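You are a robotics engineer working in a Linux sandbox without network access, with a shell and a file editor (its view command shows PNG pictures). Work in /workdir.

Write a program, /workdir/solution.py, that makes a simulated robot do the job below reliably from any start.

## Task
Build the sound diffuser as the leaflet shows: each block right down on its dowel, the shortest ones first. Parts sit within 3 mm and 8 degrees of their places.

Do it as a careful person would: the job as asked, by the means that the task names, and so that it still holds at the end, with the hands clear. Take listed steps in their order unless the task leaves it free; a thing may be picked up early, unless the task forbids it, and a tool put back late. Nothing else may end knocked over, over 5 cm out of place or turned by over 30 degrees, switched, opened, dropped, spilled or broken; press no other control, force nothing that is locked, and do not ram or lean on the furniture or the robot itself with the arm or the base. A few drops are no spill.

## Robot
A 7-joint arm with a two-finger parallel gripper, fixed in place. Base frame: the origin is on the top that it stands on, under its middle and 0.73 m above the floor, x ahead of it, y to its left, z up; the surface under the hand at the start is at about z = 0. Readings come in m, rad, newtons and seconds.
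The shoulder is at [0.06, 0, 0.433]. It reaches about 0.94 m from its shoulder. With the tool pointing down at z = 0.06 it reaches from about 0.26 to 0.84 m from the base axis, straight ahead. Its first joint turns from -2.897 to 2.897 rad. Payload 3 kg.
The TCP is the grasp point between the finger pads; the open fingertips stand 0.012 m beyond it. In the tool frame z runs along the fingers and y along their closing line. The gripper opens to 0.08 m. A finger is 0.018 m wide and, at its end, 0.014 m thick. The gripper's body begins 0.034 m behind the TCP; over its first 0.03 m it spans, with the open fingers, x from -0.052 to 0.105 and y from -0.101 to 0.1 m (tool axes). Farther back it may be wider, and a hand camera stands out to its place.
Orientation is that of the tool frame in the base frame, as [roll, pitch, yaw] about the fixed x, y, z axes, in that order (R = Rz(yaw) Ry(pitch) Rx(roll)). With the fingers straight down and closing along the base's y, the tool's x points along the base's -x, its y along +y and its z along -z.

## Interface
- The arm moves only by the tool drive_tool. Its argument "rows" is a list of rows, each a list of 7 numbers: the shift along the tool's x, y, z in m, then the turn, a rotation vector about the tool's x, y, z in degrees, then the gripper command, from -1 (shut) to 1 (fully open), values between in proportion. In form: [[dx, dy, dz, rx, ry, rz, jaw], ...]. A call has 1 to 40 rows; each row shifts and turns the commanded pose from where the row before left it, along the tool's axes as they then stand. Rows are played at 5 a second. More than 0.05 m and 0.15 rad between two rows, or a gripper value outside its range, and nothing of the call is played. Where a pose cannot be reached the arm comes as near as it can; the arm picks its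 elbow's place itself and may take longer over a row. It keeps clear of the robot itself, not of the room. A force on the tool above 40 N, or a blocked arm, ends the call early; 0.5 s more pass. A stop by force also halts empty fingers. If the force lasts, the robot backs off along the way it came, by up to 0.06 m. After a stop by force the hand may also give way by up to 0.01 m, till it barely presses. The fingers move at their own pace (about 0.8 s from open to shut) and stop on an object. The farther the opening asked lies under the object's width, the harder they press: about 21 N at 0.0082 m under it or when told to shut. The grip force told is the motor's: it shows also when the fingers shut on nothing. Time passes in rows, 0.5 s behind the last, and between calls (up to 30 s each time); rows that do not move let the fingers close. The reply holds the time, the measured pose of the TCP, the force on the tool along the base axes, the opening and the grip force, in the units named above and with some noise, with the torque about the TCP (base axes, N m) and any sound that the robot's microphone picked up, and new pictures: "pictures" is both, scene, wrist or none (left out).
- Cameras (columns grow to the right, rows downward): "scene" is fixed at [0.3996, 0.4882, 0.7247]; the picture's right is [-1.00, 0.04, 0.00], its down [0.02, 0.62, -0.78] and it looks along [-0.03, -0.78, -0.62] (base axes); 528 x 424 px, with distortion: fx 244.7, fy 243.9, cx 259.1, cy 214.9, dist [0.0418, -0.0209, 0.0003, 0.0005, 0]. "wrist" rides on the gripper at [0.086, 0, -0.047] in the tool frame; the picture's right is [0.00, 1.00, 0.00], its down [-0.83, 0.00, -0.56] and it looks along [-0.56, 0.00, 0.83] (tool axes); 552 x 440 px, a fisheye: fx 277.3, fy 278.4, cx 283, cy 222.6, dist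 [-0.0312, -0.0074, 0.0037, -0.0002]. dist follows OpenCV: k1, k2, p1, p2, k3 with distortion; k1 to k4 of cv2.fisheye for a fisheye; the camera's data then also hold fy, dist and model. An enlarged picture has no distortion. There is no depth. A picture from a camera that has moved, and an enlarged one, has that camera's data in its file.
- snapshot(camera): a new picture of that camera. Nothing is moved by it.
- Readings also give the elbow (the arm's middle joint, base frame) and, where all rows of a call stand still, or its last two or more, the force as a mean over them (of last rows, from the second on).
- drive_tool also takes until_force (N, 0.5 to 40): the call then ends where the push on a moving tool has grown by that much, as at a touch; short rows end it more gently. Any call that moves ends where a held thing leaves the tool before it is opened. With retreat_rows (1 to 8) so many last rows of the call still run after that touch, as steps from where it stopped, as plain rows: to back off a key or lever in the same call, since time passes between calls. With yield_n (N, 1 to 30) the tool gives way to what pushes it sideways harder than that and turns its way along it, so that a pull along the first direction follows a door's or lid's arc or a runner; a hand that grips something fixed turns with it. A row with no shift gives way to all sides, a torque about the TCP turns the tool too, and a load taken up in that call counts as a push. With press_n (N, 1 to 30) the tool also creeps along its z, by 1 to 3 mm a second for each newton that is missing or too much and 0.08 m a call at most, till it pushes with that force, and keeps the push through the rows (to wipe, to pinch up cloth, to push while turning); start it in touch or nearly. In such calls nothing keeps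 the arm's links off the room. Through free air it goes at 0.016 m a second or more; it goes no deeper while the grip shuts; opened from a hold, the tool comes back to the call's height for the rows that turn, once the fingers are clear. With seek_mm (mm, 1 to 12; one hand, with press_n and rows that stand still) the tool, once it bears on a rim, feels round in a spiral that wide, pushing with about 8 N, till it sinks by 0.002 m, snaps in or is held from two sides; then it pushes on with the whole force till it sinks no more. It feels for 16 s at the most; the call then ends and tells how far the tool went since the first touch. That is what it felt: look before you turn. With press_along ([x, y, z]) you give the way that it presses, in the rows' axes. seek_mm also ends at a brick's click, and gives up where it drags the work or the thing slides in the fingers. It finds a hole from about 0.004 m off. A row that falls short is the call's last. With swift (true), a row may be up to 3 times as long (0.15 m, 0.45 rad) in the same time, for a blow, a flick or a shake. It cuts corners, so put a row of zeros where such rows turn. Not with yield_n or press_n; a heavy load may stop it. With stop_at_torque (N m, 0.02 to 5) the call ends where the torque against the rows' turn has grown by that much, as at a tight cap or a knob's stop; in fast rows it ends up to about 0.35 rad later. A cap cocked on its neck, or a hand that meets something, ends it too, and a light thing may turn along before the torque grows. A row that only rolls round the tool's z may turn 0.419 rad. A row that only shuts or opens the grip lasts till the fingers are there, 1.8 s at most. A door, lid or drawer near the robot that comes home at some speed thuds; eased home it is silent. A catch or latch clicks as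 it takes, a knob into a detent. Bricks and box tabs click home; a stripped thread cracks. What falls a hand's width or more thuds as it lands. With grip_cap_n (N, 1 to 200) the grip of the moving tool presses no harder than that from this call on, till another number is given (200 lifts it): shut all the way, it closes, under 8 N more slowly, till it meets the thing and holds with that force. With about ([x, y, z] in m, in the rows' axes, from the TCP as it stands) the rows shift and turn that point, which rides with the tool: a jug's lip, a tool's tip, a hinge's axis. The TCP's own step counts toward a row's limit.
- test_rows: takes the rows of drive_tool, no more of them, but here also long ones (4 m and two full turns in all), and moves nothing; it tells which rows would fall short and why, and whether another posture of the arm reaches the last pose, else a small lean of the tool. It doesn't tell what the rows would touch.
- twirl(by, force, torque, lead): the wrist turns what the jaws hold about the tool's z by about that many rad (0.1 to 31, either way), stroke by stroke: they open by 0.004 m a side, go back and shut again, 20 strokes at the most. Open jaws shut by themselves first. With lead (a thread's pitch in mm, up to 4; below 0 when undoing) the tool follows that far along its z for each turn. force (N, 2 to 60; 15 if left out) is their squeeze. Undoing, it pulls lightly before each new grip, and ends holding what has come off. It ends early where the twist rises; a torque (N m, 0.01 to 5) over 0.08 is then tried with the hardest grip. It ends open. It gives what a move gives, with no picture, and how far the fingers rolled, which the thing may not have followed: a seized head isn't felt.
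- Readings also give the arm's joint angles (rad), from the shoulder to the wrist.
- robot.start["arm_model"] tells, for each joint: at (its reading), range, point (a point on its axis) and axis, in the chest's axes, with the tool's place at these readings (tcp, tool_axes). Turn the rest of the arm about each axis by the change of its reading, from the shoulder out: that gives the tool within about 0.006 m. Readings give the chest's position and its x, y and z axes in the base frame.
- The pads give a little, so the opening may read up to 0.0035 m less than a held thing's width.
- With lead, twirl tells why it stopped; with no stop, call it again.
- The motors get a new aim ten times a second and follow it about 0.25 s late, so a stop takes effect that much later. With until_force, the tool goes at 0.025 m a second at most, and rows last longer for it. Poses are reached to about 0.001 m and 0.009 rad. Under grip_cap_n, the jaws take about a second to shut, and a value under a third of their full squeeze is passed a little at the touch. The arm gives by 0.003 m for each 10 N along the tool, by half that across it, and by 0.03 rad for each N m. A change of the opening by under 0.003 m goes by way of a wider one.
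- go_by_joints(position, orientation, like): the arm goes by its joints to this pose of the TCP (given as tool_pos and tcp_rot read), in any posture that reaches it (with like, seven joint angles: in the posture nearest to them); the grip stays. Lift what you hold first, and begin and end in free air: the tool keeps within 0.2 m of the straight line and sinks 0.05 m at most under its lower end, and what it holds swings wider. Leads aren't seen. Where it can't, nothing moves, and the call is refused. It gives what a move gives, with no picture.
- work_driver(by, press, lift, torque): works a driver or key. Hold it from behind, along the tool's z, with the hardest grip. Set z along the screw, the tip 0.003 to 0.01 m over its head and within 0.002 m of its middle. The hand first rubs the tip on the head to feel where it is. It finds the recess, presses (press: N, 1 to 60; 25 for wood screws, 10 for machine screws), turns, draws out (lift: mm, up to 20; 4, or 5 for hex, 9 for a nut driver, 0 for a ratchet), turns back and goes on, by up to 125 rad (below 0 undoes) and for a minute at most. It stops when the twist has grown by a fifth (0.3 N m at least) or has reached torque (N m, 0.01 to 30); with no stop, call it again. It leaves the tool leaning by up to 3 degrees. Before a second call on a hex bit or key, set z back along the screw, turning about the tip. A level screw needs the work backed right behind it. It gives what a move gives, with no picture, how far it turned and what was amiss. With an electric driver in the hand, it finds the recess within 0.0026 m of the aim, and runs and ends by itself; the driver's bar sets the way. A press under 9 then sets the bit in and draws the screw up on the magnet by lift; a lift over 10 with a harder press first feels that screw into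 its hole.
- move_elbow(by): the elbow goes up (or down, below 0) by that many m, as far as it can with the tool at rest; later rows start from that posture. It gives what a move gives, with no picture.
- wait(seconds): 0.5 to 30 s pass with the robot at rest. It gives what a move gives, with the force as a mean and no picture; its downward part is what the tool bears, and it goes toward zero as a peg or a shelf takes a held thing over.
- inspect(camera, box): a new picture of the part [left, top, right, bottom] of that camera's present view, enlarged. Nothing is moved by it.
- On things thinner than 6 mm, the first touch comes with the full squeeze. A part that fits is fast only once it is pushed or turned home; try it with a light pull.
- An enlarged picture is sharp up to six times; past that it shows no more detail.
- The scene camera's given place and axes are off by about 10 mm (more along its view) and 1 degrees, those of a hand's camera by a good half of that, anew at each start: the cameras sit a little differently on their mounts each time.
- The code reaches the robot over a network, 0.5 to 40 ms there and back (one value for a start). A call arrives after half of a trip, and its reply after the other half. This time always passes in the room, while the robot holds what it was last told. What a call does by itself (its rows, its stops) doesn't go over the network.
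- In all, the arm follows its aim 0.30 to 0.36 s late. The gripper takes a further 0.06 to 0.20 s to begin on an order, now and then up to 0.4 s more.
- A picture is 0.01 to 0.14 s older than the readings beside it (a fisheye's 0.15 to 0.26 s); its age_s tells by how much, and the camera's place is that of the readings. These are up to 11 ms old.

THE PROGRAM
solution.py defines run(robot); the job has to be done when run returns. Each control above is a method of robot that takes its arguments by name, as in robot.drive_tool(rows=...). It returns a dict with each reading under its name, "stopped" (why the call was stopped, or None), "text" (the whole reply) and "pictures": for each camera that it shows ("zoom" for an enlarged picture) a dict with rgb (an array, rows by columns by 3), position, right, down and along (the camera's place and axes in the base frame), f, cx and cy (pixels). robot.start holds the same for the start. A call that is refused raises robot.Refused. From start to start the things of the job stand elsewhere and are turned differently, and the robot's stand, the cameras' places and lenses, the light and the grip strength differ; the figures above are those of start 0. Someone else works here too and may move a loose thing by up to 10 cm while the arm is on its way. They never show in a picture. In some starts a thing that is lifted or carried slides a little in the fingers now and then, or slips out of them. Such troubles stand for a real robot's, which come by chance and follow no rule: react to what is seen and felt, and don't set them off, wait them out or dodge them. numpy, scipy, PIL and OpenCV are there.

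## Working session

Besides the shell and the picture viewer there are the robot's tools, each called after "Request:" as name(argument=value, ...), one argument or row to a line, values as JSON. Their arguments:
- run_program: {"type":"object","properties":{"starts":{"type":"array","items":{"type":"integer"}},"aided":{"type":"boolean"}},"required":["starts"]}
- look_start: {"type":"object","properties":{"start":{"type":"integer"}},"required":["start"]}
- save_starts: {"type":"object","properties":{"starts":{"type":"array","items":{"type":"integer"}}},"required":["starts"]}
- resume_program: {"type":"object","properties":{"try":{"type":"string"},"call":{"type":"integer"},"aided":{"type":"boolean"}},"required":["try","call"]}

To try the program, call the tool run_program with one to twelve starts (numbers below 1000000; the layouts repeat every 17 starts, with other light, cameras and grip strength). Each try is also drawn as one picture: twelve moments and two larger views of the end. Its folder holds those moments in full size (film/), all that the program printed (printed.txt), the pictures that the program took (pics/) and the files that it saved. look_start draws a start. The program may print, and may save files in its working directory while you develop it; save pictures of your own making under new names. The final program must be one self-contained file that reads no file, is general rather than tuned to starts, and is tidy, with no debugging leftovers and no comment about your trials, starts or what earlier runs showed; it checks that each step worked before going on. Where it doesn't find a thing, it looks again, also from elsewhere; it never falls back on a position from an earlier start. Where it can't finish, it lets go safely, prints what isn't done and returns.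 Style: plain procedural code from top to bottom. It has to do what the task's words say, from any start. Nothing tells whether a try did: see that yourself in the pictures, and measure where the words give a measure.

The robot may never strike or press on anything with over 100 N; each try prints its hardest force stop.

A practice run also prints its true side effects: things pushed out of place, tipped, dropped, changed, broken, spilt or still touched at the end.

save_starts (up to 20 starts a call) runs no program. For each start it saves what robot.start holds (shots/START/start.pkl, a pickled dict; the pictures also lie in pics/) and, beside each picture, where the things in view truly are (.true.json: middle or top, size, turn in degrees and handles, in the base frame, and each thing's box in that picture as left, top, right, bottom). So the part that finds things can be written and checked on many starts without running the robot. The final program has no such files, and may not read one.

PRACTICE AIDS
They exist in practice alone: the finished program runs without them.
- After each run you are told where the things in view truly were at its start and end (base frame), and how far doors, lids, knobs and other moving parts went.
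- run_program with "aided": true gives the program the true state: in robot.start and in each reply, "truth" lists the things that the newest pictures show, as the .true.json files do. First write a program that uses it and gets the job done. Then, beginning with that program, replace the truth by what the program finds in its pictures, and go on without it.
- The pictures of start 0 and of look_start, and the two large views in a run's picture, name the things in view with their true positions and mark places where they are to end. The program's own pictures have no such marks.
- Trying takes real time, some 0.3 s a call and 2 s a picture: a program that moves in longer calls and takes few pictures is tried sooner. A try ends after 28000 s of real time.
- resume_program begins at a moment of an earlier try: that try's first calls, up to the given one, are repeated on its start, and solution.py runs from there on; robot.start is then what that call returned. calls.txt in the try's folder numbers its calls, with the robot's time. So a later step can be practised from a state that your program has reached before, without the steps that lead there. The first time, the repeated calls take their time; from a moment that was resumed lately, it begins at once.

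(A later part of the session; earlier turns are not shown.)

Request:
run_program(
  starts=[123,127,136,137,138,139,140,141,142,143,144,145],
)

```text
start 123: the program ran to its end; ended at 1032 s after 639 calls; force stops 0; side effects: none; picture: runs/031_start123/film.png
truly, at the start (base frame, m): cream diffuser block middle [0.322, 0.075, 0.024], turned -132.0 degrees; cream diffuser block middle [0.272, 0.024, 0.024], turned -136.0 degrees; cream diffuser block middle [0.221, -0.027, 0.024], turned -138.0 degrees; teal diffuser block middle [0.371, 0.027, 0.037], turned -139.0 degrees; teal diffuser block middle [0.332, -0.028, 0.037], turned -8.0 degrees; teal diffuser block middle [0.269, -0.075, 0.037], turned -133.0 degrees; teal diffuser block middle [0.419, -0.021, 0.037], turned -137.0 degrees; orange diffuser block middle [-0.049, -0.297, 0.049], turned -132.0 degrees; orange diffuser block middle [0.001, -0.246, 0.049], turned -140.0 degrees; orange diffuser block middle [-0.052, -0.396, 0.049], turned -137.0 degrees; brown diffuser block middle [-0.001, -0.345, 0.062], turned -134.0 degrees; brown diffuser block middle [0.049, -0.294, 0.062], turned -137.0 degrees; brown diffuser block middle [-0.004, -0.444, 0.062], turned -137.0 degrees; brown diffuser block middle [0.047, -0.393, 0.062], turned -137.0 degrees; diffuser leaflet middle [0.46, -0.118, 0.148], turned -135.0 degrees; sliding door middle [0.324, -0.368, 0.311], slid to 0.97 (shut 0.0, open 0.97)
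truly, at the end (base frame, m): cream diffuser block middle [0.396, 0.253, 0.033], turned -135.0 degrees; cream diffuser block middle [0.283, 0.309, 0.033], turned -45.0 degrees; cream diffuser block middle [0.283, 0.253, 0.033], turned 135.0 degrees; teal diffuser block middle [0.368, 0.224, 0.046], turned -135.0 degrees; teal diffuser block middle [0.311, 0.224, 0.046], turned 45.0 degrees; teal diffuser block middle [0.227, 0.252, 0.046], turned -45.0 degrees; teal diffuser block middle [0.34, 0.309, 0.046], turned -45.0 degrees; orange diffuser block middle [0.368, 0.281, 0.058], turned -45.0 degrees; orange diffuser block middle [0.312, 0.281, 0.058], turned 45.0 degrees; orange diffuser block middle [0.255, 0.281, 0.058], turned -45.0 degrees; orange diffuser block middle [0.312, 0.168, 0.058], turned -45.0 degrees; brown diffuser block middle [0.34, 0.196, 0.071], turned 44.0 degrees; brown diffuser block middle [0.255, 0.224, 0.071], turned 45.0 degrees; brown diffuser block middle [0.312, 0.337, 0.071], turned -45.0 degrees; brown diffuser block middle [0.34, 0.253, 0.071], turned -45.0 degrees; diffuser back plate middle [0.312, 0.253, 0.017], turned -45.0 degrees
truly, parts that move: sliding door slides from 0 (shut) to 970 (open) mm: 970 at the start, 970 to 970 on the way, 970 at the end
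END #639 t=1032 built 15 cpu 72

start 127: the program ran to its end; ended at 947 s after 592 calls; force stops 0; side effects: none; picture: runs/031_start127/film.png
truly, at the start (base frame, m): cream diffuser block middle [0.322, 0.075, 0.024], turned -132.0 degrees; cream diffuser block middle [0.272, 0.024, 0.024], turned -136.0 degrees; cream diffuser block middle [0.221, -0.027, 0.024], turned -138.0 degrees; teal diffuser block middle [0.371, 0.027, 0.037], turned -139.0 degrees; teal diffuser block middle [0.339, -0.024, 0.037], turned 21.0 degrees; teal diffuser block middle [0.269, -0.075, 0.037], turned -133.0 degrees; teal diffuser block middle [0.429, 0.003, 0.037], turned 113.0 degrees; orange diffuser block middle [-0.049, -0.297, 0.049], turned -132.0 degrees; orange diffuser block middle [0.001, -0.246, 0.049], turned -140.0 degrees; orange diffuser block middle [-0.052, -0.396, 0.049], turned -137.0 degrees; brown diffuser block middle [-0.001, -0.345, 0.062], turned -134.0 degrees; brown diffuser block middle [0.05, -0.294, 0.062], turned -137.0 degrees; brown diffuser block middle [-0.004, -0.444, 0.062], turned -137.0 degrees; brown diffuser block middle [0.047, -0.393, 0.062], turned -137.0 degrees; diffuser leaflet middle [0.46, -0.118, 0.148], turned -135.0 degrees; sliding door middle [0.325, -0.368, 0.311], slid to 0.97 (shut 0.0, open 0.97)
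truly, at the end (base frame, m): cream diffuser block middle [0.398, 0.255, 0.033], turned -135.0 degrees; cream diffuser block middle [0.284, 0.311, 0.033], turned -44.0 degrees; cream diffuser block middle [0.286, 0.254, 0.033], turned 136.0 degrees; teal diffuser block middle [0.371, 0.227, 0.046], turned -134.0 degrees; teal diffuser block middle [0.314, 0.226, 0.046], turned 136.0 degrees; teal diffuser block middle [0.228, 0.254, 0.046], turned -44.0 degrees; teal diffuser block middle [0.341, 0.311, 0.046], turned 136.0 degrees; orange diffuser block middle [0.37, 0.284, 0.058], turned 46.0 degrees; orange diffuser block middle [0.313, 0.283, 0.058], turned 46.0 degrees; orange diffuser block middle [0.256, 0.282, 0.058], turned -45.0 degrees; orange diffuser block middle [0.314, 0.17, 0.058], turned -44.0 degrees; brown diffuser block middle [0.342, 0.198, 0.071], turned 46.0 degrees; brown diffuser block middle [0.257, 0.226, 0.071], turned 45.0 degrees; brown diffuser block middle [0.312, 0.339, 0.071], turned -44.0 degrees; brown diffuser block middle [0.342, 0.255, 0.071], turned -44.0 degrees; diffuser back plate middle [0.313, 0.254, 0.017], turned -44.0 degrees
truly, parts that move: sliding door slides from 0 (shut) to 970 (open) mm: 970 at the start, 970 to 970 on the way, 970 at the end
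END #592 t=947 built 15 cpu 67

start 136: the program ran to its end; ended at 978 s after 592 calls; force stops 0; side effects: none; picture: runs/031_start136/film.png
truly, at the start (base frame, m): cream diffuser block middle [0.322, 0.075, 0.024], turned -132.0 degrees; cream diffuser block middle [0.272, 0.024, 0.024], turned -136.0 degrees; cream diffuser block middle [0.221, -0.027, 0.024], turned -138.0 degrees; teal diffuser block middle [0.371, 0.027, 0.037], turned -139.0 degrees; teal diffuser block middle [0.32, -0.024, 0.037], turned -130.0 degrees; teal diffuser block middle [0.269, -0.075, 0.037], turned -133.0 degrees; teal diffuser block middle [0.419, -0.021, 0.037], turned -137.0 degrees; orange diffuser block middle [-0.049, -0.297, 0.049], turned -132.0 degrees; orange diffuser block middle [0.001, -0.246, 0.049], turned -140.0 degrees; orange diffuser block middle [-0.052, -0.396, 0.049], turned -137.0 degrees; brown diffuser block middle [-0.001, -0.345, 0.062], turned -134.0 degrees; brown diffuser block middle [0.05, -0.294, 0.062], turned -137.0 degrees; brown diffuser block middle [-0.004, -0.444, 0.062], turned -137.0 degrees; brown diffuser block middle [0.047, -0.393, 0.062], turned -137.0 degrees; diffuser leaflet middle [0.452, -0.129, 0.148], turned -135.0 degrees; sliding door middle [0.325, -0.368, 0.311], slid to 0.97 (shut 0.0, open 0.97)
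truly, at the end (base frame, m): cream diffuser block middle [0.26, 0.236, 0.033], turned -45.0 degrees; cream diffuser block middle [0.316, 0.235, 0.033], turned -136.0 degrees; teal diffuser block middle [0.345, 0.264, 0.046], turned -135.0 degrees; teal diffuser block middle [0.316, 0.179, 0.046], turned -45.0 degrees; teal diffuser block middle [0.26, 0.292, 0.046], turned -45.0 degrees; orange diffuser block middle [0.289, 0.32, 0.058], turned -45.0 degrees; orange diffuser block middle [0.288, 0.264, 0.058], turned 45.0 degrees; orange diffuser block middle [0.288, 0.207, 0.058], turned -45.0 degrees; orange diffuser block middle [0.402, 0.263, 0.058], turned -45.0 degrees; brown diffuser block middle [0.374, 0.291, 0.071], turned -136.0 degrees; brown diffuser block middle [0.344, 0.207, 0.071], turned -45.0 degrees; brown diffuser block middle [0.232, 0.263, 0.071], turned 44.0 degrees; brown diffuser block middle [0.316, 0.292, 0.071], turned 45.0 degrees; diffuser back plate middle [0.316, 0.263, 0.017], turned 45.0 degrees; diffuser leaflet middle [0.452, -0.129, 0.148], turned -135.0 degrees
truly, parts that move: sliding door slides from 0 (shut) to 970 (open) mm: 970 at the start, 970 to 970 on the way, 970 at the end; iron heat dial turns from 0 (shut) to 270 (open) degrees: 0 at the start, 0 to 0 on the way, 0 at the end
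END #592 t=978 built 15 cpu 65

start 137: the program ran to its end; ended at 1009 s after 628 calls; force stops 0; side effects: none; picture: runs/031_start137/film.png
truly, at the start (base frame, m): cream diffuser block middle [0.322, 0.075, 0.024], turned -132.0 degrees; cream diffuser block middle [0.272, 0.024, 0.024], turned -136.0 degrees; cream diffuser block middle [0.221, -0.027, 0.024], turned -138.0 degrees; teal diffuser block middle [0.371, 0.027, 0.037], turned -139.0 degrees; teal diffuser block middle [0.32, -0.024, 0.037], turned -130.0 degrees; teal diffuser block middle [0.269, -0.075, 0.037], turned -133.0 degrees; teal diffuser block middle [0.419, -0.021, 0.037], turned -137.0 degrees; orange diffuser block middle [-0.049, -0.297, 0.049], turned -132.0 degrees; orange diffuser block middle [0.001, -0.246, 0.049], turned -140.0 degrees; orange diffuser block middle [-0.052, -0.396, 0.049], turned -137.0 degrees; brown diffuser block middle [-0.001, -0.345, 0.062], turned -134.0 degrees; brown diffuser block middle [0.05, -0.294, 0.062], turned -137.0 degrees; brown diffuser block middle [0.0, -0.461, 0.062], turned -28.0 degrees; brown diffuser block middle [0.047, -0.393, 0.062], turned -137.0 degrees; diffuser leaflet middle [0.46, -0.118, 0.148], turned -135.0 degrees; sliding door middle [0.325, -0.368, 0.311], slid to 0.97 (shut 0.0, open 0.97)
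truly, at the end (base frame, m): cream diffuser block middle [0.396, 0.253, 0.033], turned -46.0 degrees; cream diffuser block middle [0.282, 0.31, 0.033], turned -45.0 degrees; cream diffuser block middle [0.282, 0.253, 0.033], turned -135.0 degrees; teal diffuser block middle [0.367, 0.224, 0.046], turned -135.0 degrees; teal diffuser block middle [0.31, 0.225, 0.046], turned -135.0 degrees; teal diffuser block middle [0.225, 0.253, 0.046], turned -46.0 degrees; teal diffuser block middle [0.339, 0.31, 0.046], turned -45.0 degrees; orange diffuser block middle [0.367, 0.281, 0.058], turned -135.0 degrees; orange diffuser block middle [0.31, 0.281, 0.058], turned 44.0 degrees; orange diffuser block middle [0.31, 0.168, 0.058], turned -45.0 degrees; orange diffuser block middle [0.254, 0.281, 0.058], turned 44.0 degrees; brown diffuser block middle [0.338, 0.196, 0.071], turned 44.0 degrees; brown diffuser block middle [0.254, 0.225, 0.071], turned 44.0 degrees; brown diffuser block middle [0.31, 0.338, 0.071], turned 134.0 degrees; brown diffuser block middle [0.339, 0.253, 0.071], turned 45.0 degrees; diffuser back plate middle [0.31, 0.253, 0.017], turned -45.0 degrees
truly, parts that move: sliding door slides from 0 (shut) to 970 (open) mm: 970 at the start, 970 to 970 on the way, 970 at the end
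END #628 t=1009 built 15 cpu 72

start 138: the program ran to its end; ended at 981 s after 579 calls; force stops 0; side effects: none; picture: runs/031_start138/film.png
truly, at the start (base frame, m): cream diffuser block middle [0.322, 0.075, 0.024], turned -132.0 degrees; cream diffuser block middle [0.272, 0.024, 0.024], turned -136.0 degrees; cream diffuser block middle [0.221, -0.027, 0.024], turned -138.0 degrees; teal diffuser block middle [0.398, 0.043, 0.037], turned 138.0 degrees; teal diffuser block middle [0.32, -0.024, 0.037], turned -130.0 degrees; teal diffuser block middle [0.269, -0.075, 0.037], turned -133.0 degrees; teal diffuser block middle [0.445, 0.006, 0.037], turned -112.0 degrees; orange diffuser block middle [-0.049, -0.297, 0.049], turned -132.0 degrees; orange diffuser block middle [0.001, -0.246, 0.049], turned -140.0 degrees; orange diffuser block middle [-0.052, -0.396, 0.049], turned -137.0 degrees; brown diffuser block middle [-0.001, -0.345, 0.062], turned -134.0 degrees; brown diffuser block middle [0.049, -0.294, 0.062], turned -137.0 degrees; brown diffuser block middle [-0.021, -0.451, 0.062], turned -171.0 degrees; brown diffuser block middle [0.047, -0.393, 0.062], turned -137.0 degrees; sliding door middle [0.324, -0.368, 0.311], slid to 0.97 (shut 0.0, open 0.97); diffuser leaflet middle [0.46, -0.118, 0.148], turned -135.0 degrees
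truly, at the end (base frame, m): cream diffuser block middle [0.396, 0.253, 0.033], turned -135.0 degrees; cream diffuser block middle [0.283, 0.309, 0.033], turned -45.0 degrees; cream diffuser block middle [0.283, 0.253, 0.033], turned -45.0 degrees; teal diffuser block middle [0.34, 0.309, 0.046], turned -135.0 degrees; teal diffuser block middle [0.311, 0.224, 0.046], turned -135.0 degrees; teal diffuser block middle [0.227, 0.252, 0.046], turned -45.0 degrees; teal diffuser block middle [0.368, 0.224, 0.046], turned -45.0 degrees; orange diffuser block middle [0.368, 0.281, 0.058], turned 45.0 degrees; orange diffuser block middle [0.312, 0.281, 0.058], turned 45.0 degrees; orange diffuser block middle [0.255, 0.281, 0.058], turned -45.0 degrees; orange diffuser block middle [0.312, 0.168, 0.058], turned -45.0 degrees; brown diffuser block middle [0.34, 0.196, 0.071], turned 45.0 degrees; brown diffuser block middle [0.255, 0.224, 0.071], turned -45.0 degrees; brown diffuser block middle [0.311, 0.337, 0.071], turned -45.0 degrees; brown diffuser block middle [0.34, 0.253, 0.071], turned -45.0 degrees; diffuser back plate middle [0.312, 0.252, 0.017], turned -45.0 degrees
truly, parts that move: sliding door slides from 0 (shut) to 970 (open) mm: 970 at the start, 970 to 970 on the way, 970 at the end
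END #579 t=980 built 15 cpu 70

start 139: the program ran to its end; ended at 1003 s after 616 calls; force stops 0; side effects: none; picture: runs/031_start139/film.png
truly, at the start (base frame, m): cream diffuser block middle [0.322, 0.075, 0.024], turned -132.0 degrees; cream diffuser block middle [0.272, 0.024, 0.024], turned -136.0 degrees; cream diffuser block middle [0.221, -0.027, 0.024], turned -138.0 degrees; teal diffuser block middle [0.356, 0.016, 0.037], turned 138.0 degrees; teal diffuser block middle [0.32, -0.024, 0.037], turned -130.0 degrees; teal diffuser block middle [0.269, -0.075, 0.037], turned -133.0 degrees; teal diffuser block middle [0.419, -0.021, 0.037], turned -137.0 degrees; orange diffuser block middle [0.001, -0.246, 0.049], turned -140.0 degrees; orange diffuser block middle [-0.052, -0.396, 0.049], turned -137.0 degrees; brown diffuser block middle [-0.001, -0.345, 0.062], turned -134.0 degrees; brown diffuser block middle [0.05, -0.294, 0.062], turned -137.0 degrees; brown diffuser block middle [-0.004, -0.444, 0.062], turned -137.0 degrees; brown diffuser block middle [0.047, -0.393, 0.062], turned -137.0 degrees; diffuser leaflet middle [0.46, -0.118, 0.148], turned -135.0 degrees; iron middle [0.792, 0.325, 0.166], turned -135.0 degrees; sliding door middle [0.325, -0.368, 0.311], slid to 0.97 (shut 0.0, open 0.97)
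truly, at the end (base frame, m): cream diffuser block middle [0.396, 0.263, 0.033], turned -45.0 degrees; cream diffuser block middle [0.283, 0.321, 0.033], turned -45.0 degrees; cream diffuser block middle [0.283, 0.264, 0.033], turned 135.0 degrees; teal diffuser block middle [0.339, 0.32, 0.046], turned 135.0 degrees; teal diffuser block middle [0.311, 0.236, 0.046], turned -135.0 degrees; teal diffuser block middle [0.226, 0.265, 0.046], turned -46.0 degrees; teal diffuser block middle [0.368, 0.235, 0.046], turned -46.0 degrees; orange diffuser block middle [0.368, 0.292, 0.058], turned 45.0 degrees; orange diffuser block middle [0.311, 0.292, 0.058], turned 44.0 degrees; orange diffuser block middle [0.255, 0.292, 0.058], turned -46.0 degrees; orange diffuser block middle [0.31, 0.179, 0.058], turned 45.0 degrees; brown diffuser block middle [0.339, 0.207, 0.071], turned 45.0 degrees; brown diffuser block middle [0.254, 0.236, 0.071], turned -45.0 degrees; brown diffuser block middle [0.312, 0.348, 0.071], turned 44.0 degrees; brown diffuser block middle [0.339, 0.264, 0.071], turned -45.0 degrees; diffuser back plate middle [0.311, 0.264, 0.017], turned -45.0 degrees
truly, parts that move: sliding door slides from 0 (shut) to 970 (open) mm: 970 at the start, 970 to 970 on the way, 970 at the end
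END #616 t=1003 built 15 cpu 66

start 140: the program ran to its end; ended at 1011 s after 614 calls; force stops 0; side effects: none; picture: runs/031_start140/film.png
truly, at the start (base frame, m): cream diffuser block middle [0.322, 0.075, 0.024], turned -132.0 degrees; cream diffuser block middle [0.272, 0.024, 0.024], turned -136.0 degrees; cream diffuser block middle [0.221, -0.027, 0.024], turned -138.0 degrees; teal diffuser block middle [0.371, 0.027, 0.037], turned -139.0 degrees; teal diffuser block middle [0.332, -0.028, 0.037], turned -8.0 degrees; teal diffuser block middle [0.269, -0.075, 0.037], turned -133.0 degrees; teal diffuser block middle [0.419, -0.021, 0.037], turned -137.0 degrees; orange diffuser block middle [0.001, -0.246, 0.049], turned -140.0 degrees; orange diffuser block middle [-0.052, -0.396, 0.049], turned -137.0 degrees; brown diffuser block middle [-0.001, -0.345, 0.062], turned -134.0 degrees; brown diffuser block middle [0.05, -0.294, 0.062], turned -137.0 degrees; brown diffuser block middle [-0.004, -0.444, 0.062], turned -137.0 degrees; brown diffuser block middle [0.047, -0.393, 0.062], turned -137.0 degrees; diffuser leaflet middle [0.46, -0.118, 0.148], turned -135.0 degrees; iron middle [0.792, 0.325, 0.166], turned -135.0 degrees
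truly, at the end (base frame, m): cream diffuser block middle [0.396, 0.252, 0.033], turned -45.0 degrees; cream diffuser block middle [0.284, 0.309, 0.033], turned -45.0 degrees; cream diffuser block middle [0.283, 0.252, 0.033], turned 135.0 degrees; teal diffuser block middle [0.368, 0.224, 0.046], turned -136.0 degrees; teal diffuser block middle [0.311, 0.224, 0.046], turned 44.0 degrees; teal diffuser block middle [0.227, 0.252, 0.046], turned -45.0 degrees; teal diffuser block middle [0.34, 0.309, 0.046], turned -45.0 degrees; orange diffuser block middle [0.368, 0.28, 0.058], turned 44.0 degrees; orange diffuser block middle [0.312, 0.281, 0.058], turned 44.0 degrees; orange diffuser block middle [0.255, 0.281, 0.058], turned -45.0 degrees; orange diffuser block middle [0.311, 0.168, 0.058], turned -45.0 degrees; brown diffuser block middle [0.339, 0.196, 0.071], turned 45.0 degrees; brown diffuser block middle [0.255, 0.224, 0.071], turned -45.0 degrees; brown diffuser block middle [0.312, 0.337, 0.071], turned -46.0 degrees; brown diffuser block middle [0.339, 0.252, 0.071], turned -45.0 degrees; diffuser back plate middle [0.311, 0.252, 0.017], turned -45.0 degrees
truly, parts that move: sliding door slides from 0 (shut) to 970 (open) mm: 970 at the start, 970 to 970 on the way, 970 at the end
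END #614 t=1011 built 15 cpu 74

start 141: the program ran to its end; ended at 1340 s after 766 calls; force stops 0; side effects: none; picture: runs/031_start141/film.png
truly, at the start (base frame, m): cream diffuser block middle [0.322, 0.075, 0.024], turned -132.0 degrees; cream diffuser block middle [0.272, 0.024, 0.024], turned -136.0 degrees; cream diffuser block middle [0.221, -0.027, 0.024], turned -138.0 degrees; teal diffuser block middle [0.371, 0.027, 0.037], turned -139.0 degrees; teal diffuser block middle [0.322, -0.014, 0.037], turned 6.0 degrees; teal diffuser block middle [0.269, -0.075, 0.037], turned -133.0 degrees; teal diffuser block middle [0.419, -0.021, 0.037], turned -137.0 degrees; orange diffuser block middle [-0.049, -0.297, 0.049], turned -132.0 degrees; orange diffuser block middle [0.001, -0.246, 0.049], turned -140.0 degrees; orange diffuser block middle [-0.052, -0.396, 0.049], turned -137.0 degrees; brown diffuser block middle [-0.001, -0.345, 0.062], turned -134.0 degrees; brown diffuser block middle [0.05, -0.294, 0.062], turned -137.0 degrees; brown diffuser block middle [-0.004, -0.444, 0.062], turned -137.0 degrees; brown diffuser block middle [0.047, -0.393, 0.062], turned -137.0 degrees; sliding door middle [0.325, -0.368, 0.311], slid to 0.97 (shut 0.0, open 0.97); diffuser leaflet middle [0.46, -0.118, 0.148], turned -135.0 degrees
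truly, at the end (base frame, m): cream diffuser block middle [0.396, 0.254, 0.033], turned -133.0 degrees; cream diffuser block middle [0.281, 0.307, 0.033], turned -43.0 degrees; cream diffuser block middle [0.283, 0.251, 0.033], turned 137.0 degrees; teal diffuser block middle [0.369, 0.225, 0.046], turned -133.0 degrees; teal diffuser block middle [0.227, 0.249, 0.046], turned 47.0 degrees; teal diffuser block middle [0.312, 0.223, 0.046], turned -133.0 degrees; teal diffuser block middle [0.337, 0.309, 0.046], turned -43.0 degrees; orange diffuser block middle [0.367, 0.281, 0.058], turned 47.0 degrees; orange diffuser block middle [0.31, 0.28, 0.058], turned 47.0 degrees; orange diffuser block middle [0.254, 0.278, 0.058], turned -43.0 degrees; orange diffuser block middle [0.314, 0.167, 0.058], turned 137.0 degrees; brown diffuser block middle [0.339, 0.252, 0.071], turned 47.0 degrees; brown diffuser block middle [0.341, 0.195, 0.071], turned 47.0 degrees; brown diffuser block middle [0.255, 0.222, 0.071], turned 47.0 degrees; brown diffuser block middle [0.309, 0.337, 0.071], turned 47.0 degrees; diffuser back plate middle [0.311, 0.252, 0.017], turned -43.0 degrees
truly, parts that move: sliding door slides from 0 (shut) to 970 (open) mm: 970 at the start, 970 to 970 on the way, 970 at the end
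END #766 t=1340 built 15 cpu 115

start 142: the program ran to its end; ended at 1449 s after 831 calls; force stops 0; side effects: none; picture: runs/031_start142/film.png
truly, at the start (base frame, m): cream diffuser block middle [0.339, 0.084, 0.024], turned -145.0 degrees; cream diffuser block middle [0.272, 0.024, 0.024], turned -136.0 degrees; cream diffuser block middle [0.221, -0.027, 0.024], turned -138.0 degrees; teal diffuser block middle [0.371, 0.027, 0.037], turned -139.0 degrees; teal diffuser block middle [0.32, -0.024, 0.037], turned -130.0 degrees; teal diffuser block middle [0.269, -0.075, 0.037], turned -133.0 degrees; teal diffuser block middle [0.419, -0.021, 0.037], turned -137.0 degrees; orange diffuser block middle [-0.049, -0.297, 0.049], turned -132.0 degrees; orange diffuser block middle [0.001, -0.246, 0.049], turned -140.0 degrees; orange diffuser block middle [-0.052, -0.396, 0.049], turned -137.0 degrees; brown diffuser block middle [-0.001, -0.345, 0.062], turned -134.0 degrees; brown diffuser block middle [0.05, -0.294, 0.062], turned -137.0 degrees; brown diffuser block middle [-0.004, -0.444, 0.062], turned -137.0 degrees; brown diffuser block middle [0.047, -0.393, 0.062], turned -137.0 degrees; sliding door middle [0.325, -0.368, 0.311], slid to 0.97 (shut 0.0, open 0.97); diffuser leaflet middle [0.46, -0.118, 0.148], turned -135.0 degrees
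truly, at the end (base frame, m): cream diffuser block middle [0.394, 0.252, 0.033], turned -135.0 degrees; cream diffuser block middle [0.281, 0.308, 0.033], turned -45.0 degrees; cream diffuser block middle [0.281, 0.251, 0.033], turned 135.0 degrees; teal diffuser block middle [0.338, 0.308, 0.046], turned -135.0 degrees; teal diffuser block middle [0.225, 0.252, 0.046], turned 45.0 degrees; teal diffuser block middle [0.31, 0.223, 0.046], turned -45.0 degrees; teal diffuser block middle [0.366, 0.223, 0.046], turned -45.0 degrees; orange diffuser block middle [0.366, 0.28, 0.058], turned 45.0 degrees; orange diffuser block middle [0.309, 0.28, 0.058], turned 45.0 degrees; orange diffuser block middle [0.253, 0.28, 0.058], turned -45.0 degrees; orange diffuser block middle [0.309, 0.166, 0.058], turned -45.0 degrees; brown diffuser block middle [0.338, 0.252, 0.071], turned 45.0 degrees; brown diffuser block middle [0.253, 0.224, 0.071], turned -45.0 degrees; brown diffuser block middle [0.338, 0.195, 0.071], turned -135.0 degrees; brown diffuser block middle [0.31, 0.337, 0.071], turned 45.0 degrees; diffuser back plate middle [0.31, 0.252, 0.017], turned -45.0 degrees
truly, parts that move: sliding door slides from 0 (shut) to 970 (open) mm: 970 at the start, 970 to 970 on the way, 970 at the end
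END #831 t=1449 built 15 cpu 118

start 143: the program ran to its end; ended at 1045 s after 628 calls; force stops 0; side effects: none; picture: runs/031_start143/film.png
truly, at the start (base frame, m): cream diffuser block middle [0.322, 0.075, 0.024], turned -132.0 degrees; cream diffuser block middle [0.272, 0.024, 0.024], turned -136.0 degrees; cream diffuser block middle [0.221, -0.027, 0.024], turned -138.0 degrees; teal diffuser block middle [0.371, 0.027, 0.037], turned -139.0 degrees; teal diffuser block middle [0.32, -0.024, 0.037], turned -130.0 degrees; teal diffuser block middle [0.269, -0.075, 0.037], turned -133.0 degrees; teal diffuser block middle [0.419, -0.021, 0.037], turned -137.0 degrees; orange diffuser block middle [-0.049, -0.297, 0.049], turned -132.0 degrees; orange diffuser block middle [0.001, -0.246, 0.049], turned -140.0 degrees; orange diffuser block middle [-0.052, -0.396, 0.049], turned -137.0 degrees; brown diffuser block middle [-0.001, -0.345, 0.062], turned -134.0 degrees; brown diffuser block middle [0.05, -0.294, 0.062], turned -137.0 degrees; brown diffuser block middle [-0.059, -0.472, 0.062], turned -27.0 degrees; brown diffuser block middle [0.047, -0.393, 0.062], turned -137.0 degrees; sliding door middle [0.325, -0.368, 0.311], slid to 0.97 (shut 0.0, open 0.97); diffuser leaflet middle [0.46, -0.118, 0.148], turned -135.0 degrees
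truly, at the end (base frame, m): cream diffuser block middle [0.402, 0.258, 0.033], turned -135.0 degrees; cream diffuser block middle [0.288, 0.315, 0.033], turned -45.0 degrees; cream diffuser block middle [0.288, 0.258, 0.033], turned 135.0 degrees; teal diffuser block middle [0.372, 0.23, 0.046], turned -135.0 degrees; teal diffuser block middle [0.316, 0.23, 0.046], turned -135.0 degrees; teal diffuser block middle [0.231, 0.258, 0.046], turned -45.0 degrees; teal diffuser block middle [0.345, 0.314, 0.046], turned -45.0 degrees; orange diffuser block middle [0.373, 0.286, 0.058], turned -45.0 degrees; orange diffuser block middle [0.259, 0.286, 0.058], turned 45.0 degrees; orange diffuser block middle [0.316, 0.173, 0.058], turned -45.0 degrees; orange diffuser block middle [0.316, 0.286, 0.058], turned 45.0 degrees; brown diffuser block middle [0.344, 0.201, 0.071], turned 45.0 degrees; brown diffuser block middle [0.26, 0.23, 0.071], turned 45.0 degrees; brown diffuser block middle [0.316, 0.343, 0.071], turned 45.0 degrees; brown diffuser block middle [0.345, 0.258, 0.071], turned -45.0 degrees; diffuser back plate middle [0.316, 0.258, 0.017], turned -45.0 degrees
truly, parts that move: sliding door slides from 0 (shut) to 970 (open) mm: 970 at the start, 970 to 970 on the way, 970 at the end
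END #628 t=1045 built 15 cpu 68

start 144: the program ran to its end; ended at 1072 s after 635 calls; force stops 0; side effects: none; picture: runs/031_start144/film.png
truly, at the start (base frame, m): cream diffuser block middle [0.322, 0.075, 0.024], turned -132.0 degrees; cream diffuser block middle [0.272, 0.024, 0.024], turned -136.0 degrees; cream diffuser block middle [0.221, -0.027, 0.024], turned -138.0 degrees; teal diffuser block middle [0.371, 0.027, 0.037], turned -139.0 degrees; teal diffuser block middle [0.339, -0.024, 0.037], turned 21.0 degrees; teal diffuser block middle [0.269, -0.075, 0.037], turned -133.0 degrees; teal diffuser block middle [0.429, 0.003, 0.037], turned 112.0 degrees; orange diffuser block middle [-0.049, -0.297, 0.049], turned -132.0 degrees; orange diffuser block middle [0.001, -0.246, 0.049], turned -140.0 degrees; orange diffuser block middle [-0.052, -0.396, 0.049], turned -137.0 degrees; brown diffuser block middle [-0.001, -0.345, 0.062], turned -134.0 degrees; brown diffuser block middle [0.049, -0.294, 0.062], turned -137.0 degrees; brown diffuser block middle [-0.004, -0.444, 0.062], turned -137.0 degrees; brown diffuser block middle [0.047, -0.393, 0.062], turned -137.0 degrees; diffuser leaflet middle [0.46, -0.118, 0.148], turned -135.0 degrees; iron heat dial middle [0.781, 0.315, 0.169], turned to 0.0 degrees (shut 0.0, open 270.0)
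truly, at the end (base frame, m): cream diffuser block middle [0.402, 0.259, 0.033], turned -135.0 degrees; cream diffuser block middle [0.29, 0.316, 0.033], turned -45.0 degrees; cream diffuser block middle [0.289, 0.26, 0.033], turned 135.0 degrees; teal diffuser block middle [0.374, 0.231, 0.046], turned -135.0 degrees; teal diffuser block middle [0.317, 0.231, 0.046], turned 45.0 degrees; teal diffuser block middle [0.233, 0.26, 0.046], turned -46.0 degrees; teal diffuser block middle [0.346, 0.316, 0.046], turned 134.0 degrees; orange diffuser block middle [0.374, 0.288, 0.058], turned -46.0 degrees; orange diffuser block middle [0.317, 0.287, 0.058], turned 46.0 degrees; orange diffuser block middle [0.317, 0.174, 0.058], turned 135.0 degrees; orange diffuser block middle [0.261, 0.288, 0.058], turned -45.0 degrees; brown diffuser block middle [0.345, 0.202, 0.071], turned 45.0 degrees; brown diffuser block middle [0.261, 0.231, 0.071], turned 45.0 degrees; brown diffuser block middle [0.318, 0.344, 0.071], turned 45.0 degrees; brown diffuser block middle [0.346, 0.259, 0.071], turned -46.0 degrees; diffuser back plate middle [0.317, 0.259, 0.017], turned -45.0 degrees
truly, parts that move: iron heat dial turns from 0 (shut) to 270 (open) degrees: 0 at the start, 0 to 0 on the way, 0 at the end; sliding door slides from 0 (shut) to 970 (open) mm: 970 at the start, 970 to 970 on the way, 970 at the end
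END #635 t=1072 built 15 cpu 69

start 145: the program ran to its end; ended at 1389 s after 829 calls; force stops 0; side effects: none; picture: runs/031_start145/film.png
truly, at the start (base frame, m): cream diffuser block middle [0.322, 0.075, 0.024], turned -132.0 degrees; cream diffuser block middle [0.272, 0.024, 0.024], turned -136.0 degrees; cream diffuser block middle [0.221, -0.027, 0.024], turned -138.0 degrees; teal diffuser block middle [0.371, 0.027, 0.037], turned -139.0 degrees; teal diffuser block middle [0.32, -0.024, 0.037], turned -130.0 degrees; teal diffuser block middle [0.269, -0.075, 0.037], turned -133.0 degrees; teal diffuser block middle [0.419, -0.021, 0.037], turned -137.0 degrees; orange diffuser block middle [-0.1, -0.348, 0.049], turned -138.0 degrees; orange diffuser block middle [-0.049, -0.297, 0.049], turned -132.0 degrees; orange diffuser block middle [0.001, -0.246, 0.049], turned -140.0 degrees; orange diffuser block middle [-0.052, -0.396, 0.049], turned -137.0 degrees; brown diffuser block middle [-0.001, -0.345, 0.062], turned -134.0 degrees; brown diffuser block middle [0.05, -0.294, 0.062], turned -137.0 degrees; brown diffuser block middle [-0.004, -0.444, 0.062], turned -137.0 degrees; brown diffuser block middle [0.047, -0.393, 0.062], turned -137.0 degrees; sliding door middle [0.325, -0.368, 0.311], slid to 0.97 (shut 0.0, open 0.97)
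truly, at the end (base frame, m): cream diffuser block middle [0.394, 0.253, 0.033], turned -134.0 degrees; cream diffuser block middle [0.28, 0.309, 0.033], turned -45.0 degrees; cream diffuser block middle [0.281, 0.253, 0.033], turned 135.0 degrees; teal diffuser block middle [0.224, 0.253, 0.046], turned 45.0 degrees; teal diffuser block middle [0.366, 0.225, 0.046], turned -135.0 degrees; teal diffuser block middle [0.31, 0.224, 0.046], turned -44.0 degrees; teal diffuser block middle [0.337, 0.31, 0.046], turned -45.0 degrees; orange diffuser block middle [0.366, 0.281, 0.058], turned -44.0 degrees; orange diffuser block middle [0.309, 0.281, 0.058], turned 45.0 degrees; orange diffuser block middle [0.253, 0.281, 0.058], turned -45.0 degrees; orange diffuser block middle [0.31, 0.168, 0.058], turned -45.0 degrees; brown diffuser block middle [0.337, 0.253, 0.071], turned 45.0 degrees; brown diffuser block middle [0.338, 0.196, 0.071], turned 45.0 degrees; brown diffuser block middle [0.253, 0.224, 0.071], turned 45.0 degrees; brown diffuser block middle [0.308, 0.338, 0.071], turned 46.0 degrees; diffuser back plate middle [0.309, 0.253, 0.017], turned -45.0 degrees
truly, parts that move: sliding door slides from 0 (shut) to 970 (open) mm: 970 at the start, 970 to 970 on the way, 970 at the end
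END #829 t=1389 built 15 cpu 119
```

```bash
cd /workdir; for d in runs/031_*; do echo "== $d"; grep -E "Setback|REFUSED|ROUGH|SEEK|lowered False|TEXT|Not done|STOCK|SURVEY 1[0-4]" $d/dev.txt | cut -c1-150; done
```

```text
== runs/031_start123
Setback: the teal part slipped out of the fingers.
#203 t=330 STOCK 15 [('teal', [0.375, 0.051, 0.036], 'up 1.00 agrees 0.87', '')]
Setback: the teal part slipped out of the fingers.
#223 t=370 STOCK 15 [('teal', [0.383, 0.148, 0.036], 'up 1.00 agrees 0.75', '')]
== runs/031_start127
== runs/031_start136
== runs/031_start137
Setback: the fingers did not close on the cream part.
#145 t=246 STOCK 15 [('cream', [0.255, -0.022, 0.024], 'up 1.00 agrees 0.75', '')]
  lowered False above 30.8 entry 80 off [-1.27  0.17]
== runs/031_start138
Setback: a block is no longer where it was.
#138 t=236 STOCK 15 [('cream', [0.277, 0.022, 0.024], 'up 1.00 agrees 0.85', '')]
== runs/031_start139
Setback: a block is no longer where it was.
#120 t=206 STOCK 15 [('teal', [0.418, 0.076, 0.036], 'up 1.00 agrees 0.69', '')]
  lowered False above 31.2 entry 30 off [0.35 1.24]
== runs/031_start140
Setback: a block is no longer where it was.
#95 t=163 STOCK 15 [('cream', [0.351, 0.082, 0.024], 'up 1.00 agrees 0.57', '')]
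Setback: a block is no longer where it was.
#327 t=531 STOCK 14 []
#336 t=548 STOCK 15 [('brown', [-0.005, -0.443, 0.062], 'up 1.00 agrees 0.56', '')]
== runs/031_start141
Setback: a block is no longer where it was.
#56 t=97 STOCK 15 [('teal', [0.353, -0.062, 0.036], 'up 1.00 agrees 0.79', '')]
Setback: the brown part slipped out of the fingers.
#471 t=782 STOCK 15 [('brown', [0.349, 0.025, 0.028], 'up -0.00 agrees 0.78', '')]
Setback: the brown part slipped out of the fingers.
#619 t=1037 STOCK 15 [('brown', [0.315, 0.039, 0.028], 'up 0.00 agrees 0.81', '')]
Setback: the brown part slipped out of the fingers.
#643 t=1098 STOCK 15 [('brown', [0.315, 0.039, 0.028], 'up 0.00 agrees 0.66', '')]
Setback: the brown part slipped out of the fingers.
#689 t=1194 STOCK 15 [('brown', [0.303, -0.003, 0.028], 'up 0.00 agrees 0.81', '')]
Setback: the block's hole is at its other end.
== runs/031_start142
Setback: the plate met something on its way out.
Setback: the cream part slipped out of the fingers.
#112 t=196 STOCK 15 [('cream', [0.335, 0.082, 0.024], 'up 1.00 agrees 0.78', '')]
Setback: a block is no longer where it was.
#198 t=348 STOCK 15 [('teal', [0.405, 0.076, 0.036], 'up 1.00 agrees 0.79', '')]
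Setback: the teal part slipped out of the fingers.
#239 t=421 STOCK 15 [('teal', [0.417, -0.021, 0.036], 'up 1.00 agrees 0.67', '')]
Setback: the teal part slipped out of the fingers.
#281 t=492 STOCK 15 [('teal', [0.358, 0.048, 0.028], 'up -0.00 agrees 0.81', '')]
Setback: the teal part slipped out of the fingers.
#303 t=535 STOCK 15 [('teal', [0.27, -0.074, 0.036], 'up 1.00 agrees 0.71', '')]
Setback: the block's hole is at its other end.
Setback: the brown part slipped out of the fingers.
#572 t=993 STOCK 15 [('brown', [0.095, -0.237, 0.028], 'up -0.00 agrees 0.84', '')]
Setback: the brown part slipped out of the fingers.
Setback: the arm was stopped on its way: the held thing left the tool; the commanded pose is now the measured one.
#671 t=1164 STOCK 15 [('brown', [0.243, -0.046, 0.028], 'up -0.00 agrees 0.79', '')]
== runs/031_start143
Setback: the brown part slipped out of the fingers.
#487 t=794 STOCK 15 [('brown', [0.045, -0.392, 0.062], 'up 1.00 agrees 0.75', '')]
Setback: the brown part slipped out of the fingers.
#542 t=896 STOCK 15 [('brown', [0.024, -0.366, 0.062], 'up 1.00 agrees 0.64', '')]
== runs/031_start144
Setback: the cream part slipped out of the fingers.
#137 t=238 STOCK 15 [('cream', [0.22, -0.027, 0.024], 'up 1.00 agrees 0.68', '')]
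  #352 SEEK z=0.0994 [4.7, -0.7, 6.8] t=17.3 moved [-0.3 -1.4 -1.5]
Setback: the orange part slipped out of the fingers.
#380 t=649 STOCK 15 [('orange', [-0.113, -0.291, 0.026], 'up -0.15 agrees 0.87', '')]
== runs/031_start145
Setback: the cream part slipped out of the fingers.
#141 t=245 STOCK 15 [('cream', [0.221, -0.026, 0.024], 'up 1.00 agrees 0.70', '')]
Setback: the teal part slipped out of the fingers.
#224 t=375 STOCK 15 [('teal', [0.419, 0.177, 0.019], 'up -0.00 agrees 0.68', '')]
#273 t=457 PICK ROUGH teal [0.419, 0.177, 0.019] head 81 lean 20 w 62/74 rise 0.05 cost 4.8 [-0.4  0.7  0.6  2.7 -0.1 -0.1  1.9]
#303 t=508 STOCK 15 []
Setback: the block's hole is at its other end.
Setback: the orange part slipped out of the fingers.
#517 t=853 STOCK 15 [('orange', [0.214, -0.174, 0.028], 'up -0.00 agrees 0.79', '')]
#517 t=853 PICK ROUGH orange [0.214, -0.174, 0.028] head 102 lean 20 w 62/80 rise 0.05 cost 3.0 [-1.6  0.4  0.4  2.9 -0.1  0.2  0.3]
#551 t=909 STOCK 15 [('orange', [-0.154, -0.26, 0.019], 'up 0.00 agrees 0.82', '')]
Setback: the brown part slipped out of the fingers.
#625 t=1030 STOCK 15 [('brown', [0.143, -0.229, 0.028], 'up -0.00 agrees 0.68', '')]
```

View /workdir/runs/031_start136/film.png

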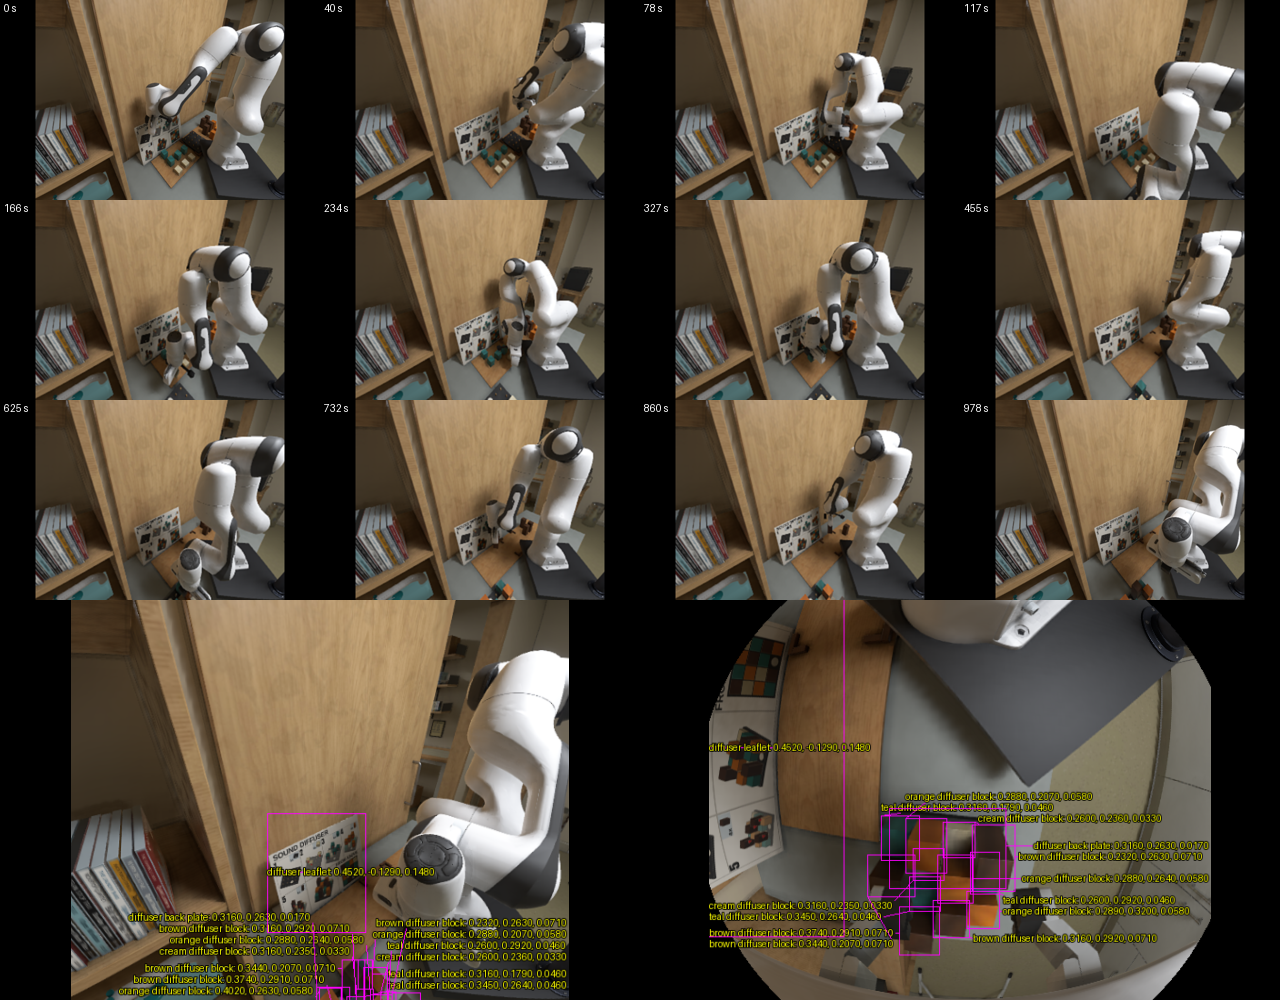

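```bash
cd /workdir && cat mk.sh && sh mk.sh final && wc -l solution.py && python -m pyflakes solution.py; awk 'length>120' solution.py | head; grep -n "cfg\|open(\|import \|truth\|DEV\|dev" solution.py
```

```text
cd /workdir; cat src/p1.py src/p2.py src/p3.py src/p4.py src/p5.py src/p6.py > solution.py; [ "$1" = final ] || cat src/devtail.py >> solution.py; python -c "import ast;ast.parse(open('solution.py').read())"; wc -l solution.py
2058 solution.py
2058 solution.py
2:from functools import lru_cache
4:import cv2
5:import numpy as np
6:from scipy.sparse import csr_matrix
7:from scipy.sparse.csgraph import dijkstra
8:from scipy.spatial.distance import cdist
9:from scipy.spatial.transform import Rotation
python3.13: No module named pyflakes
```

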